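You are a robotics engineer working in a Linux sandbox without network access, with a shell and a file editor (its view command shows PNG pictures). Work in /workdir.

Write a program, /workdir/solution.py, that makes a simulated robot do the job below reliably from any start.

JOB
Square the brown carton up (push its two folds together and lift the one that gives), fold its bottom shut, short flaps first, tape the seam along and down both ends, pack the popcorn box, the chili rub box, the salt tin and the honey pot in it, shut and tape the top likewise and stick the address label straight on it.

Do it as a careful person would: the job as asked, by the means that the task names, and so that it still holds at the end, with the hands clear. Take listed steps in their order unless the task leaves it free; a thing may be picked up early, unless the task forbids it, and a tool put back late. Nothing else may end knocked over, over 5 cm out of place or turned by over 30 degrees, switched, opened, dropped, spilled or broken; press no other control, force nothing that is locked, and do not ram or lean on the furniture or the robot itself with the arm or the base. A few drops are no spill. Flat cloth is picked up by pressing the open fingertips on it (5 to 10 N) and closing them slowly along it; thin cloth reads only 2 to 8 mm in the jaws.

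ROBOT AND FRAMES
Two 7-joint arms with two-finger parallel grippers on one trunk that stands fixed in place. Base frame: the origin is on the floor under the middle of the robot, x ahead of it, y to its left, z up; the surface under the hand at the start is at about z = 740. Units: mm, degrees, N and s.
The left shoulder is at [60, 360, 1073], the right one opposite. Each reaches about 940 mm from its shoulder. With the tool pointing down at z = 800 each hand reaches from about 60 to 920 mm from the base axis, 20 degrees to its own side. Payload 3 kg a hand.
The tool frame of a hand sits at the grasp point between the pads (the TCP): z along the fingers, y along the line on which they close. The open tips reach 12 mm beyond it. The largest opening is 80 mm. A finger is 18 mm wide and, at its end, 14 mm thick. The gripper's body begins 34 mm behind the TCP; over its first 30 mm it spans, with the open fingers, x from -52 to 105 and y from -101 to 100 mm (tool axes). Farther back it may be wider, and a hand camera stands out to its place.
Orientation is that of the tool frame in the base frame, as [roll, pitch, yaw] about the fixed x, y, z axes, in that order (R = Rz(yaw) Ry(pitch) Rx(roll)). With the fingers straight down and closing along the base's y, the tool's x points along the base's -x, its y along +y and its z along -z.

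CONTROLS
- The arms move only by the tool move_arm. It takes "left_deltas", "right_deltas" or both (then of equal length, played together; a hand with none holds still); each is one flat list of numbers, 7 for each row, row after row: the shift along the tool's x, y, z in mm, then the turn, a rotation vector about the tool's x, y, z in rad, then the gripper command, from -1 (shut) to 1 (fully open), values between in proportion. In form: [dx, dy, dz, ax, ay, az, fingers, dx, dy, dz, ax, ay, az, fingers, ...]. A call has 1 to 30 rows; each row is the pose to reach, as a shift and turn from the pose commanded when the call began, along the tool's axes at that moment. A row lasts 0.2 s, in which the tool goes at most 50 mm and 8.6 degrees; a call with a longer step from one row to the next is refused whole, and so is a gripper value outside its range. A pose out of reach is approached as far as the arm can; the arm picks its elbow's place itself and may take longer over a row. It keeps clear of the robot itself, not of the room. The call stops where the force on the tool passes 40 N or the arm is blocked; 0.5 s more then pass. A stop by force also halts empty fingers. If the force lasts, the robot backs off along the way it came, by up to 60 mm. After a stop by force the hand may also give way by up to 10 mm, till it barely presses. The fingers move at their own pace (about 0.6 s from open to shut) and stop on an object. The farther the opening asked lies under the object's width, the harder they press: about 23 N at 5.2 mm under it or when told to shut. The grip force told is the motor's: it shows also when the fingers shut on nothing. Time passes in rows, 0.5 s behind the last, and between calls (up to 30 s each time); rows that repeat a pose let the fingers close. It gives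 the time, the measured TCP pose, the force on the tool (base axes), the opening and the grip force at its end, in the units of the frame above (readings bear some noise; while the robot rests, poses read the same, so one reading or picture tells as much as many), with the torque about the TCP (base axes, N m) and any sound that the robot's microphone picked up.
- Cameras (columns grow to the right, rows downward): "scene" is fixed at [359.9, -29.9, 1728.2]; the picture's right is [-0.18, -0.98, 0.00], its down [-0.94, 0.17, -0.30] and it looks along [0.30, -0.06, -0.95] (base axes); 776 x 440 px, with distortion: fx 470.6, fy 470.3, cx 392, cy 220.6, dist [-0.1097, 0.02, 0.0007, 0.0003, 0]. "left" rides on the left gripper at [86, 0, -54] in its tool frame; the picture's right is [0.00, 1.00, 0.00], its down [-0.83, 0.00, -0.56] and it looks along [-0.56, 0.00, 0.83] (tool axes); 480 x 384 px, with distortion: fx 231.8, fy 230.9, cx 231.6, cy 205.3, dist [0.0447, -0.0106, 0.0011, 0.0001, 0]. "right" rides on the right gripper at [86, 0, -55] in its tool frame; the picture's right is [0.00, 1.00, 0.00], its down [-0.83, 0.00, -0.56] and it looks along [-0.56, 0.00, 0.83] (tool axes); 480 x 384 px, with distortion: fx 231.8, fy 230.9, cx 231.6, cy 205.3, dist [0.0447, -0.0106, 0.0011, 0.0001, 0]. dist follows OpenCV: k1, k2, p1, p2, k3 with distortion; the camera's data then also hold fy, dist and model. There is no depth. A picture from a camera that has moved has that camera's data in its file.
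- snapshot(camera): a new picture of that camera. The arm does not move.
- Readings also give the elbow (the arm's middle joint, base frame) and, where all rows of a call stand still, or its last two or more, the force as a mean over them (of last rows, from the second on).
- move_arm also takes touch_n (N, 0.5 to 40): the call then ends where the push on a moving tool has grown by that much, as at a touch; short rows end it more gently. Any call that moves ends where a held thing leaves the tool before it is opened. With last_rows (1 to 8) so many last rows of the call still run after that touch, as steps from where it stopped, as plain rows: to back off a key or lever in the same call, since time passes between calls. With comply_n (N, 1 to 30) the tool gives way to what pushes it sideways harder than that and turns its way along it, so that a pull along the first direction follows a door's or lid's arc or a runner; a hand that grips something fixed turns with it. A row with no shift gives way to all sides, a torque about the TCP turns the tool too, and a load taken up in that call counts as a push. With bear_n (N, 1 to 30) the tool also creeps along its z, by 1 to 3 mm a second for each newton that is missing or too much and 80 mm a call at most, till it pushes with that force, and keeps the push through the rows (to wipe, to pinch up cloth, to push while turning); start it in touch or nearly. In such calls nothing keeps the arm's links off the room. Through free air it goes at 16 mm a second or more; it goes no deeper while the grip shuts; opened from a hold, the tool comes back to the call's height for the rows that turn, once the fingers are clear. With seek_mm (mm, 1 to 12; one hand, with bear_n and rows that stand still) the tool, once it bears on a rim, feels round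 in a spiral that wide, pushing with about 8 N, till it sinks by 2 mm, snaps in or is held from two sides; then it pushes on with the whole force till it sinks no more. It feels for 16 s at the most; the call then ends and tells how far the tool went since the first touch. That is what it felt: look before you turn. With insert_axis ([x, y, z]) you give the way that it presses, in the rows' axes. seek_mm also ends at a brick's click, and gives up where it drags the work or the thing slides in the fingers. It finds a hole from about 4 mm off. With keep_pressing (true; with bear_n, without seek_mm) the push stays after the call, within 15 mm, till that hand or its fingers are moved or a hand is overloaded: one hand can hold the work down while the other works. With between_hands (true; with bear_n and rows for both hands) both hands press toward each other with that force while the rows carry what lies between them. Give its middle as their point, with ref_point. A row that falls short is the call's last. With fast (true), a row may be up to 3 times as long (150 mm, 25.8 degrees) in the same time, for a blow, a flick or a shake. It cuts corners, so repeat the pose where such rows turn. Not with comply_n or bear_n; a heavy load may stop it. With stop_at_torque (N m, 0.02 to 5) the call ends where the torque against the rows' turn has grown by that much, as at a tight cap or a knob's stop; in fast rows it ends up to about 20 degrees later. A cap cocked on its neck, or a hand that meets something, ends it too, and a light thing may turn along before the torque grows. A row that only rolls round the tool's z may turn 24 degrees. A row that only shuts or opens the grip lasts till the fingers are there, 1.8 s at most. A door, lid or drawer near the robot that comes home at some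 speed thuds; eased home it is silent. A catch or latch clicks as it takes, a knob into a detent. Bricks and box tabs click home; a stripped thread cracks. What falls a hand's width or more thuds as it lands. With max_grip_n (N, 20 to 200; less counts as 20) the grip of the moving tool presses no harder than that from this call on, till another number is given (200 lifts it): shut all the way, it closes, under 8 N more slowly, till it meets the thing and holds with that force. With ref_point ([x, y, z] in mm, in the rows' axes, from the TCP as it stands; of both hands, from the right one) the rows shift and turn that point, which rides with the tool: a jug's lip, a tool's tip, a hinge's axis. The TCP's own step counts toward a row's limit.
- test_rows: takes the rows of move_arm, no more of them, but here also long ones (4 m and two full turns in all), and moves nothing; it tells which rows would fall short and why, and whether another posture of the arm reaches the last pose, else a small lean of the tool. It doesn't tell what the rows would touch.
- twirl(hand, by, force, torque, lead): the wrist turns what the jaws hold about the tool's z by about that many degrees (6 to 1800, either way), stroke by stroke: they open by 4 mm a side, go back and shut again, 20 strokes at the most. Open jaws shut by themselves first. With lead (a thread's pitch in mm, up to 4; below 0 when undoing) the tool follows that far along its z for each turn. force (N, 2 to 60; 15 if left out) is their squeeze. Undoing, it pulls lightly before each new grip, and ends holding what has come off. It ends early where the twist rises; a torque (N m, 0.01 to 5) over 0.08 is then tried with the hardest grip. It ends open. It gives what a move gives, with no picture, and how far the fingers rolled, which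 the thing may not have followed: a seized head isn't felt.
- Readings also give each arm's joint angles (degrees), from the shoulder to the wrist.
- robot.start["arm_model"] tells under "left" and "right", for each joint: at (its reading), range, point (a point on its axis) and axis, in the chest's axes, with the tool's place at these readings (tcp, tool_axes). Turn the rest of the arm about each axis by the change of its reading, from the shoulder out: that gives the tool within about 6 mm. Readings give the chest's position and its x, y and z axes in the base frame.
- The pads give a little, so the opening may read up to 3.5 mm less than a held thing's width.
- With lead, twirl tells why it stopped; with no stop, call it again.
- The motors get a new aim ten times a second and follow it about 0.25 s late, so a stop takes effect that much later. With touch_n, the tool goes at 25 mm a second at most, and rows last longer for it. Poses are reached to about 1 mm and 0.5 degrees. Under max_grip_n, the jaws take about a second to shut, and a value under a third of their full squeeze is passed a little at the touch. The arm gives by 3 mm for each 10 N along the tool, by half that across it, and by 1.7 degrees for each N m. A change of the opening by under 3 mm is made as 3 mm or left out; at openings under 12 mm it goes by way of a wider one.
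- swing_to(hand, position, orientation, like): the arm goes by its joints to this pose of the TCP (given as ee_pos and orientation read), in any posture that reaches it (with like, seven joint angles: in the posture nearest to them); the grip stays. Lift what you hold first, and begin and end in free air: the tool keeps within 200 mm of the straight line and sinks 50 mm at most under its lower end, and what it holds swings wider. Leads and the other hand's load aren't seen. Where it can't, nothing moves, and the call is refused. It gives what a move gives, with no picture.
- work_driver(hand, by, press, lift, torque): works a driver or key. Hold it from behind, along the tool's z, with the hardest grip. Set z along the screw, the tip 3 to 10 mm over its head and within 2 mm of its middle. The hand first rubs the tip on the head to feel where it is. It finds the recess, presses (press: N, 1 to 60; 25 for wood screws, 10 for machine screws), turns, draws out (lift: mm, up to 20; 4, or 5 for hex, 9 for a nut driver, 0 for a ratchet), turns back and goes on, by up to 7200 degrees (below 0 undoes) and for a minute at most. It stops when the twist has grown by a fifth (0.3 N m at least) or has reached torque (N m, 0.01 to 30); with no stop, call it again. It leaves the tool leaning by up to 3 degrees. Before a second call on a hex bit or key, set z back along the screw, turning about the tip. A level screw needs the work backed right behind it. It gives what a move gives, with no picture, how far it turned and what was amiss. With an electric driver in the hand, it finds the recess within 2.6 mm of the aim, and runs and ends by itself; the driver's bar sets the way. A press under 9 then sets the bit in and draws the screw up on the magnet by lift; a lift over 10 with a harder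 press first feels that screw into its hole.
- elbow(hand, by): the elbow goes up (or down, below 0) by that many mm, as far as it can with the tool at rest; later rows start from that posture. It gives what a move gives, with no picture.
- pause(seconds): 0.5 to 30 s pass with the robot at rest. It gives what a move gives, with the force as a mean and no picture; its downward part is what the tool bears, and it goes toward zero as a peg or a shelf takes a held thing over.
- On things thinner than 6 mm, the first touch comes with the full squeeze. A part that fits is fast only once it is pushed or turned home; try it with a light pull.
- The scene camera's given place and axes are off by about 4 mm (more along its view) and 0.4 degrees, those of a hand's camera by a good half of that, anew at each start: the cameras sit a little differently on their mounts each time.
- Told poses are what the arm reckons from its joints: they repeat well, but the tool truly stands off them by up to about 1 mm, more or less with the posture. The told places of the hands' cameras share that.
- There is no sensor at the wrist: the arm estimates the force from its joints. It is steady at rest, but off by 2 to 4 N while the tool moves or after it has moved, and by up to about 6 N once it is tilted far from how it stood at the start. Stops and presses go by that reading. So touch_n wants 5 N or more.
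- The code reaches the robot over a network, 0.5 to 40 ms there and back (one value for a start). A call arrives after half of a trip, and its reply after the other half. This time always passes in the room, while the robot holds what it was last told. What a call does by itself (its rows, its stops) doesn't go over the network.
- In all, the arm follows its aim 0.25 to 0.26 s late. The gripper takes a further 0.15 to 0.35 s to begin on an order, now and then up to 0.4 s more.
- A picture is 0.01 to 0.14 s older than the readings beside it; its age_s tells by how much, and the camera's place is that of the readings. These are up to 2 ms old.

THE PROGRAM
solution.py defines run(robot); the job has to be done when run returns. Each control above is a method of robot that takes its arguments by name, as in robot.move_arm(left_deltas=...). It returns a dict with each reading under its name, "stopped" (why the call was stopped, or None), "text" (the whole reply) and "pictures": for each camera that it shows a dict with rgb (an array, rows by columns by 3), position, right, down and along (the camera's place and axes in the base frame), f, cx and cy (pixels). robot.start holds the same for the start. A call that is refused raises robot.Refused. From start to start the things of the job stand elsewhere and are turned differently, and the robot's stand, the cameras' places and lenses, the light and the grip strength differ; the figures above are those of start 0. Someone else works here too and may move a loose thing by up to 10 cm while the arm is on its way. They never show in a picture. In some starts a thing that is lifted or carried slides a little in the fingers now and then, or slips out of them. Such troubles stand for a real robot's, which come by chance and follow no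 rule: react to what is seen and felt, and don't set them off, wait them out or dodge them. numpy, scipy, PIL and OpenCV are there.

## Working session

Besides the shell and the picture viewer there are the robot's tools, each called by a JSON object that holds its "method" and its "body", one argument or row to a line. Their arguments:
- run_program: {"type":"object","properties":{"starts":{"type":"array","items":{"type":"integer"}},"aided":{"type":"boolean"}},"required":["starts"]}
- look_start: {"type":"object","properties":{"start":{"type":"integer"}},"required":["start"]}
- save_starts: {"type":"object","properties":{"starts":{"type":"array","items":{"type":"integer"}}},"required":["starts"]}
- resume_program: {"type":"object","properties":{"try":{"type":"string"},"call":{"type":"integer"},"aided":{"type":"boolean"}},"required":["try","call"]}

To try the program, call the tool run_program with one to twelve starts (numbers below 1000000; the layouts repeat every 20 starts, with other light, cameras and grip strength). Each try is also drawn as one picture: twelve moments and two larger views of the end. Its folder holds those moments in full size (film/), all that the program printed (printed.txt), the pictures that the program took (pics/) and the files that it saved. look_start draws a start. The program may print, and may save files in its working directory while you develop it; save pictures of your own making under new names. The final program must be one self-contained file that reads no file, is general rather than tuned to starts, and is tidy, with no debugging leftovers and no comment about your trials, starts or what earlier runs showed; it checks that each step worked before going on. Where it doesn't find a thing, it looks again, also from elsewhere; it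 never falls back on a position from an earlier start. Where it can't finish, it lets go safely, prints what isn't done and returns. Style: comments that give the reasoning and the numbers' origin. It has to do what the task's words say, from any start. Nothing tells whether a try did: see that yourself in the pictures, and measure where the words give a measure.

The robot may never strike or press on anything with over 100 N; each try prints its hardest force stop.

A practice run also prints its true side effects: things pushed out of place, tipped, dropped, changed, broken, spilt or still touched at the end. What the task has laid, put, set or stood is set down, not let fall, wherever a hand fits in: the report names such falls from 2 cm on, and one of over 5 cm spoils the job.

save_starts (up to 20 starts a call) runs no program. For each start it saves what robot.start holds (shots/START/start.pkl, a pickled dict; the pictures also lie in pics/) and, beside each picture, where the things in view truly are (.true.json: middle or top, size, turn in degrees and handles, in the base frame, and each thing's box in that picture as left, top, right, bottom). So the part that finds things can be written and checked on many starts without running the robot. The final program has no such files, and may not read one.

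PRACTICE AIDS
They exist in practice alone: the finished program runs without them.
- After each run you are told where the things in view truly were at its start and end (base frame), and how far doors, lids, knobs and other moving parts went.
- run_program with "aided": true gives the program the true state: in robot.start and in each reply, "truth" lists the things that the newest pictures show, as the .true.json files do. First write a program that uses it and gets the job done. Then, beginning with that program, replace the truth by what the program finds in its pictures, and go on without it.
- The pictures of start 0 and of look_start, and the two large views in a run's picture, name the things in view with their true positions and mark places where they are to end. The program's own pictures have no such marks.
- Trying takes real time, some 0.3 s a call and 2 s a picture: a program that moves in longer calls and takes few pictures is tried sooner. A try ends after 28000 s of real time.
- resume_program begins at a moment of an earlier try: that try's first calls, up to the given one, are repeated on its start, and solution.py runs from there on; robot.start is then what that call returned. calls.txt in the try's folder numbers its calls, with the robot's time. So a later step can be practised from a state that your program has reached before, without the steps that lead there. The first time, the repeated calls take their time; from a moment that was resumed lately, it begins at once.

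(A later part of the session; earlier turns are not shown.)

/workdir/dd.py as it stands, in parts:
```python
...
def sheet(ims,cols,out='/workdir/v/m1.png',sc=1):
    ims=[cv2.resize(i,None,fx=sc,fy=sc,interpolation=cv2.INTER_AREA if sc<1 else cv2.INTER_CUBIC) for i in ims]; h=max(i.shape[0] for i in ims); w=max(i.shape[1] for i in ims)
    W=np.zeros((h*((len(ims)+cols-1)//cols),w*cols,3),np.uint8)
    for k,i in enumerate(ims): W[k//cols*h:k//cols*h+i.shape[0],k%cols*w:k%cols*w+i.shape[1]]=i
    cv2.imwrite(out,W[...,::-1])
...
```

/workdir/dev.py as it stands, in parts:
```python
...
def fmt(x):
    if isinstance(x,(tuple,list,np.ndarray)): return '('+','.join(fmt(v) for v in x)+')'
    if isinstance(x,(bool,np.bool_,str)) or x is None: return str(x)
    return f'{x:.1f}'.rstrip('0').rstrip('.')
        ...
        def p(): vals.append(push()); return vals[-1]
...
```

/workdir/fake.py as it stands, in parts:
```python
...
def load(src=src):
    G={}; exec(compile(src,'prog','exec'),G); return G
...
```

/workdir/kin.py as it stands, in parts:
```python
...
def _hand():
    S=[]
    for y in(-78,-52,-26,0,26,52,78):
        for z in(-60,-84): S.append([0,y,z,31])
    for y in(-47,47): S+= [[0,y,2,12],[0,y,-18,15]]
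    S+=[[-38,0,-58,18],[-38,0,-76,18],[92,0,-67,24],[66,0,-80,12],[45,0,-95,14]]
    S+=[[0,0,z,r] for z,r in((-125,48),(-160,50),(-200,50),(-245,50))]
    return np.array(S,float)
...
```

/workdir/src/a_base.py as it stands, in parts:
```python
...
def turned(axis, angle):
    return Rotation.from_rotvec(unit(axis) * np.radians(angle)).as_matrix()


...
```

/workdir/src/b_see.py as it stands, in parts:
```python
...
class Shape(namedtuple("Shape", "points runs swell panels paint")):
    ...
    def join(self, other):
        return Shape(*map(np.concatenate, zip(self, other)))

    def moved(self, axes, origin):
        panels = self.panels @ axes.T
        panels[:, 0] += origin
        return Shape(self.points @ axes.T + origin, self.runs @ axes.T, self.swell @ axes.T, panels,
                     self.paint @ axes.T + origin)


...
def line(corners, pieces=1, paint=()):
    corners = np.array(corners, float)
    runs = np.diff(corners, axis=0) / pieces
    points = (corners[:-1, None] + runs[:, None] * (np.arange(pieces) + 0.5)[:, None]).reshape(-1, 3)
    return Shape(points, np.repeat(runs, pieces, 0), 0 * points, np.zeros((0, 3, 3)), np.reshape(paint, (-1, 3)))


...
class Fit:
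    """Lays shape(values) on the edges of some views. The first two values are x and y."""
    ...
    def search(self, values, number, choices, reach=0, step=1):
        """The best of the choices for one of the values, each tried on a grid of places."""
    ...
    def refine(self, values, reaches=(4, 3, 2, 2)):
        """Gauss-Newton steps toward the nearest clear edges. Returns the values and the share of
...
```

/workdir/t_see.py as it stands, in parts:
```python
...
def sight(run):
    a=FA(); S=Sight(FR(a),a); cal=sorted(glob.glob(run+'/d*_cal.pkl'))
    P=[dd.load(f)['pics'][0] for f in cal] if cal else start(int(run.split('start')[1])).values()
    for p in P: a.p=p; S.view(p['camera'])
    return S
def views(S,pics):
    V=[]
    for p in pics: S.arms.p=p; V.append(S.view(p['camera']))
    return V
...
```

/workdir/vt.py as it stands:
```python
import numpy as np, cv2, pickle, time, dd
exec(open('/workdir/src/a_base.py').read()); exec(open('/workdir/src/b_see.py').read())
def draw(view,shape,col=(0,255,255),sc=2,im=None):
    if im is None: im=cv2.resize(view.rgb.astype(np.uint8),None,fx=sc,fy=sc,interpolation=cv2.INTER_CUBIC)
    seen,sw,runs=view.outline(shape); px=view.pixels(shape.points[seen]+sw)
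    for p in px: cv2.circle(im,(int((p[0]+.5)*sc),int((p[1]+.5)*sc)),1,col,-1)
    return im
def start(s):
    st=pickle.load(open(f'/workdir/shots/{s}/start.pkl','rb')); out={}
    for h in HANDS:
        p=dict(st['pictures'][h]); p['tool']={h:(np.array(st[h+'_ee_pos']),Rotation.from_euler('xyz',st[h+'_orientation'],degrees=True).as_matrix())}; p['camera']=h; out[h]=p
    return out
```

View /workdir/v/m1.png

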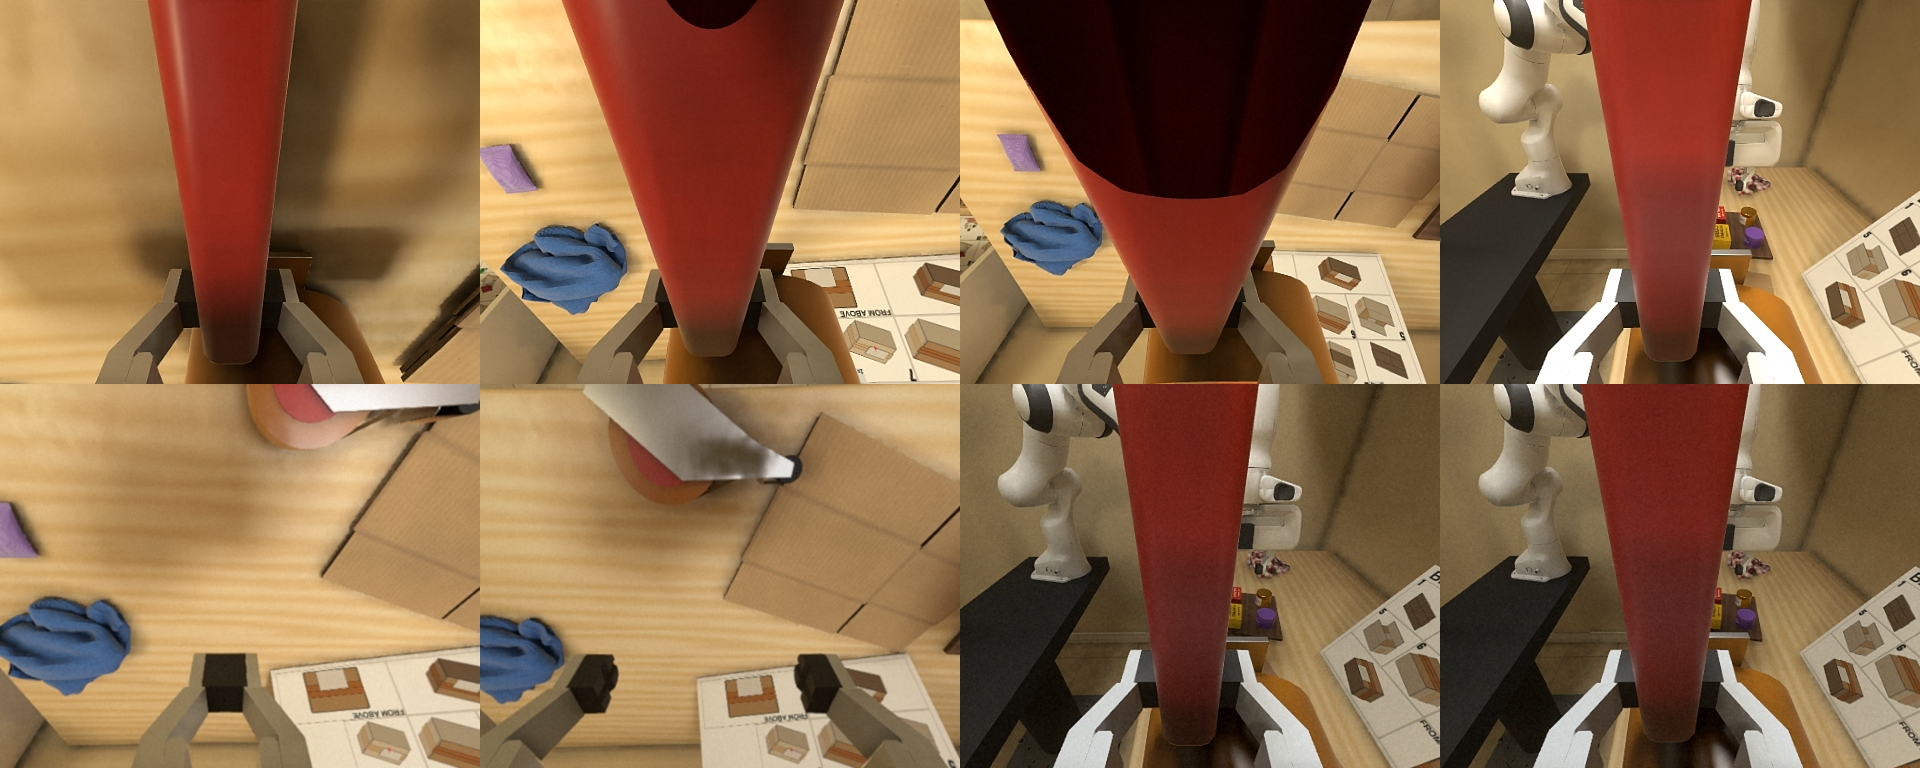

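```bash
cd /workdir && cp -r src src_v2 && cat > t_held.py <<'E'
from t_see import *
def handle_shape():
    return line([(80, 10.3, -14), (-13, 10.3, -14)], 16).join(line([(80, -10.3, -14), (-13, -10.3, -14)], 16)).join(line([(-16, -7, -14), (-16, 7, -14)], 6))
def held(view,tcp,axes):
    fit=Fit([view],lambda v: handle_shape().moved(axes@turned(Y,v[3]),tcp+axes@v[:3]))
    v=fit.search(np.zeros(4),3,np.arange(-4,19,0.5))
    v=fit.search(v,0,np.arange(-14,8,1.))
    v,s=fit.refine(v,(8,6,4,3,2)); return v,s,fit
if __name__=='__main__':
  ims=[]
  for run in sorted(glob.glob('runs/06[234]_*')):
    S=sight(run)
    for f in sorted(glob.glob(run+'/d*_hand.pkl')):
        d=dd.load(f); p=d['pics'][0]
        if d['name']!='red tape gun' or not 20<d['width']<24 or d['name'] not in d['T']: continue
        V=views(S,[p])[0]; o,R=p['tool']['right']; t=d['T'][d['name']]; c=R.T@(t['centre']-o); v,s,fit=held(V,o,R)
        est=v[:3]+turned(Y,v[3])@np.array([-39,18,0]); print(f[5:22],'true',fmt(c),t['tilt']%90,'fit',fmt(v),'centre err',fmt(est-c),f'{s:.2f}')
        if len(ims)<8 and (t['tilt']%90>2 or len(ims)<3): ims.append(draw(V,fit.shape(v),sc=1))
  dd.sheet(ims,4)
E
python t_held.py
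```

```text
062_start41/d003_ true (-39.3,16.7,0.6) 1 fit (-1.1,-0.3,0,-0.4) centre err (-0.8,0.9,-0.8) 0.99
062_start41/d004_ true (-39.3,17.4,1.2) 1 fit (10.3,-0,-0.7,-0.1) centre err (10.6,0.6,-2) 0.98
062_start42/d003_ true (-38.9,18,0.9) 1 fit (-6.2,0.6,1.1,-1.2) centre err (-6.2,0.5,-0.6) 0.71
062_start42/d004_ true (-39.4,18.3,0.4) 1 fit (9.3,0.2,-0.7,-0.5) centre err (9.6,-0,-1.4) 0.98
062_start43/d003_ true (-39.7,16.9,0.5) 0 fit (-1.1,-0.1,-0,-0.6) centre err (-0.4,1,-0.9) 0.99
062_start43/d004_ true (-39.3,16.8,0.4) 1 fit (8,0.1,-1.3,-0.7) centre err (8.4,1.3,-2.3) 0.97
062_start44/d003_ true (-38.7,16,1.3) 0 fit (11.5,0.2,-0.5,-0.5) centre err (11.2,2.2,-2.1) 0.92
062_start44/d004_ true (-39.7,17.4,1) 1 fit (9.7,0.6,-0.2,-0.1) centre err (10.4,1.2,-1.3) 0.97
062_start46/d003_ true (-40.7,16.7,0.2) 0 fit (6.9,0.2,-0.3,-0.6) centre err (8.6,1.5,-0.8) 0.96
062_start46/d004_ true (-40.9,17.5,-1) 0 fit (5.6,0.9,-2.1,-0.7) centre err (7.5,1.3,-1.5) 0.98
062_start47/d003_ true (-39.3,17.5,0.8) 0 fit (10.6,0.4,-0.6,0.3) centre err (10.9,0.9,-1.2) 0.99
062_start47/d004_ true (-39.5,17.4,0.6) 1 fit (12.1,-0,-1.5,0.1) centre err (12.5,0.6,-2) 0.98
063_start41/d005_ true (-40,16.6,-0.1) 0 fit (11.9,0.6,-0.9,-0.7) centre err (12.9,2,-1.3) 0.99
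063_start43/d005_ true (-40.7,17.3,0.1) 0 fit (11.5,0.4,-0.4,-0.2) centre err (13.1,1.1,-0.7) 0.98
063_start44/d005_ true (-39.7,16.6,0.8) 0 fit (11.8,-0.1,-2.7,-0.4) centre err (12.4,1.2,-3.9) 0.62
063_start46/d005_ true (-40.3,17,0.7) 0 fit (-0.4,0.2,1.1,-0.4) centre err (0.9,1.2,0.1) 0.99
063_start48/d005_ true (-41.4,17.5,1.2) 1 fit (15.9,-0.3,-7.3,-0.9) centre err (18.2,0.2,-9.1) 0.71
063_start50/d005_ true (-40.8,17.1,0.4) 0 fit (-11.4,-0.1,3,-1.7) centre err (-9.6,0.8,1.5) 0.80
063_start51/d005_ true (-39.8,17.5,1.2) 1 fit (-1.9,-0.4,0.6,-0.1) centre err (-1.1,0.1,-0.6) 1.00
063_start52/d005_ true (-40.4,17.1,0.6) 0 fit (1.5,-1.3,-1.6,-1.3) centre err (2.9,-0.3,-3.1) 1.00
063_start53/d005_ true (-41.3,16.9,-0.6) 0 fit (9.4,0.1,-6.5,4.5) centre err (11.8,1.2,-2.8) 0.46
064_start41/d005_ true (-39.1,17,0.2) 0 fit (11.9,0.7,-2.1,-0.2) centre err (12,1.7,-2.4) 0.98
064_start41/d006_ true (-39.3,17.3,3.8) 6 fit (14.3,0.6,-2.3,5.3) centre err (14.8,1.2,-2.5) 0.97
064_start41/d009_ true (-39.7,17.4,0.1) 0 fit (8.3,0.8,-2.3,-0.5) centre err (9,1.4,-2.7) 0.96
064_start46/d005_ true (-42.5,17.7,-0.2) 0 fit (10.3,0.9,-1.7,-1.1) centre err (13.8,1.2,-2.3) 0.97
064_start46/d008_ true (-41.8,18,0.2) 0 fit (7.8,0.9,-1.2,-0.4) centre err (10.6,0.9,-1.6) 1.00
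064_start46/d009_ true (-42,16.8,0.8) 0 fit (-1.5,0.6,0.2,-0.5) centre err (1.5,1.8,-0.9) 1.00
064_start46/d012_ true (-41.2,17.4,0.5) 0 fit (10.3,0.9,-0.6,-0.7) centre err (12.4,1.6,-1.6) 0.97
064_start46/d013_ true (-40.6,16.9,4.4) 4 fit (-3.4,0.6,1.5,3.6) centre err (-1.8,1.7,-0.4) 0.94
064_start47/d005_ true (-39.8,16.9,0.1) 0 fit (10.5,-0.5,-0.8,-0.6) centre err (11.3,0.7,-1.3) 0.95
064_start47/d006_ true (-38.3,16.5,9.7) 13 fit (-10.3,0.3,2.8,12.7) centre err (-10.1,1.8,1.7) 1.00
064_start47/d007_ true (-38.1,17.3,12.2) 17 fit (10.6,0.1,-3.5,5.3) centre err (9.8,0.8,-12) 0.44
064_start47/d010_ true (-39.6,17.5,0.5) 0 fit (-0.5,-0.4,-1.1,-0.9) centre err (0.1,0,-2.3) 0.94
064_start47/d011_ true (-39.7,16.9,2.3) 4 fit (7.2,0.1,-0.8,2.3) centre err (7.9,1.2,-1.5) 0.98
064_start47/d012_ true (-39.9,16.7,3.4) 4 fit (-2.8,0.8,0.6,3) centre err (-1.9,2.1,-0.8) 1.00
064_start47/d015_ true (-39.7,16.8,0.5) 0 fit (11.1,0.1,-1.2,-0.8) centre err (11.9,1.3,-2.2) 0.96
064_start47/d016_ true (-40.2,17.3,0.8) 1 fit (-1.4,1.2,-0.2,0.2) centre err (-0.1,1.9,-0.8) 1.00
064_start50/d005_ true (-40.4,18,0.3) 0 fit (14.4,-0.6,-2.6,-1.4) centre err (15.8,-0.5,-3.8) 0.97
064_start50/d008_ true (-39.9,17.8,-0.1) 0 fit (14.5,-0.1,-2.8,-1.6) centre err (15.4,0.1,-3.8) 0.99
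064_start50/d009_ true (-40.3,17.4,0.1) 0 fit (19.7,0.1,-4.9,2.3) centre err (21,0.7,-3.4) 0.56
064_start50/d012_ true (-39,17.3,-0.1) 0 fit (12.8,-0.3,-2.9,-1.5) centre err (12.8,0.5,-3.8) 0.99
064_start50/d013_ true (-38.9,16.8,0.1) 0 fit (10.1,-0.2,-1.2,5.3) centre err (10.2,1,2.3) 0.64
```

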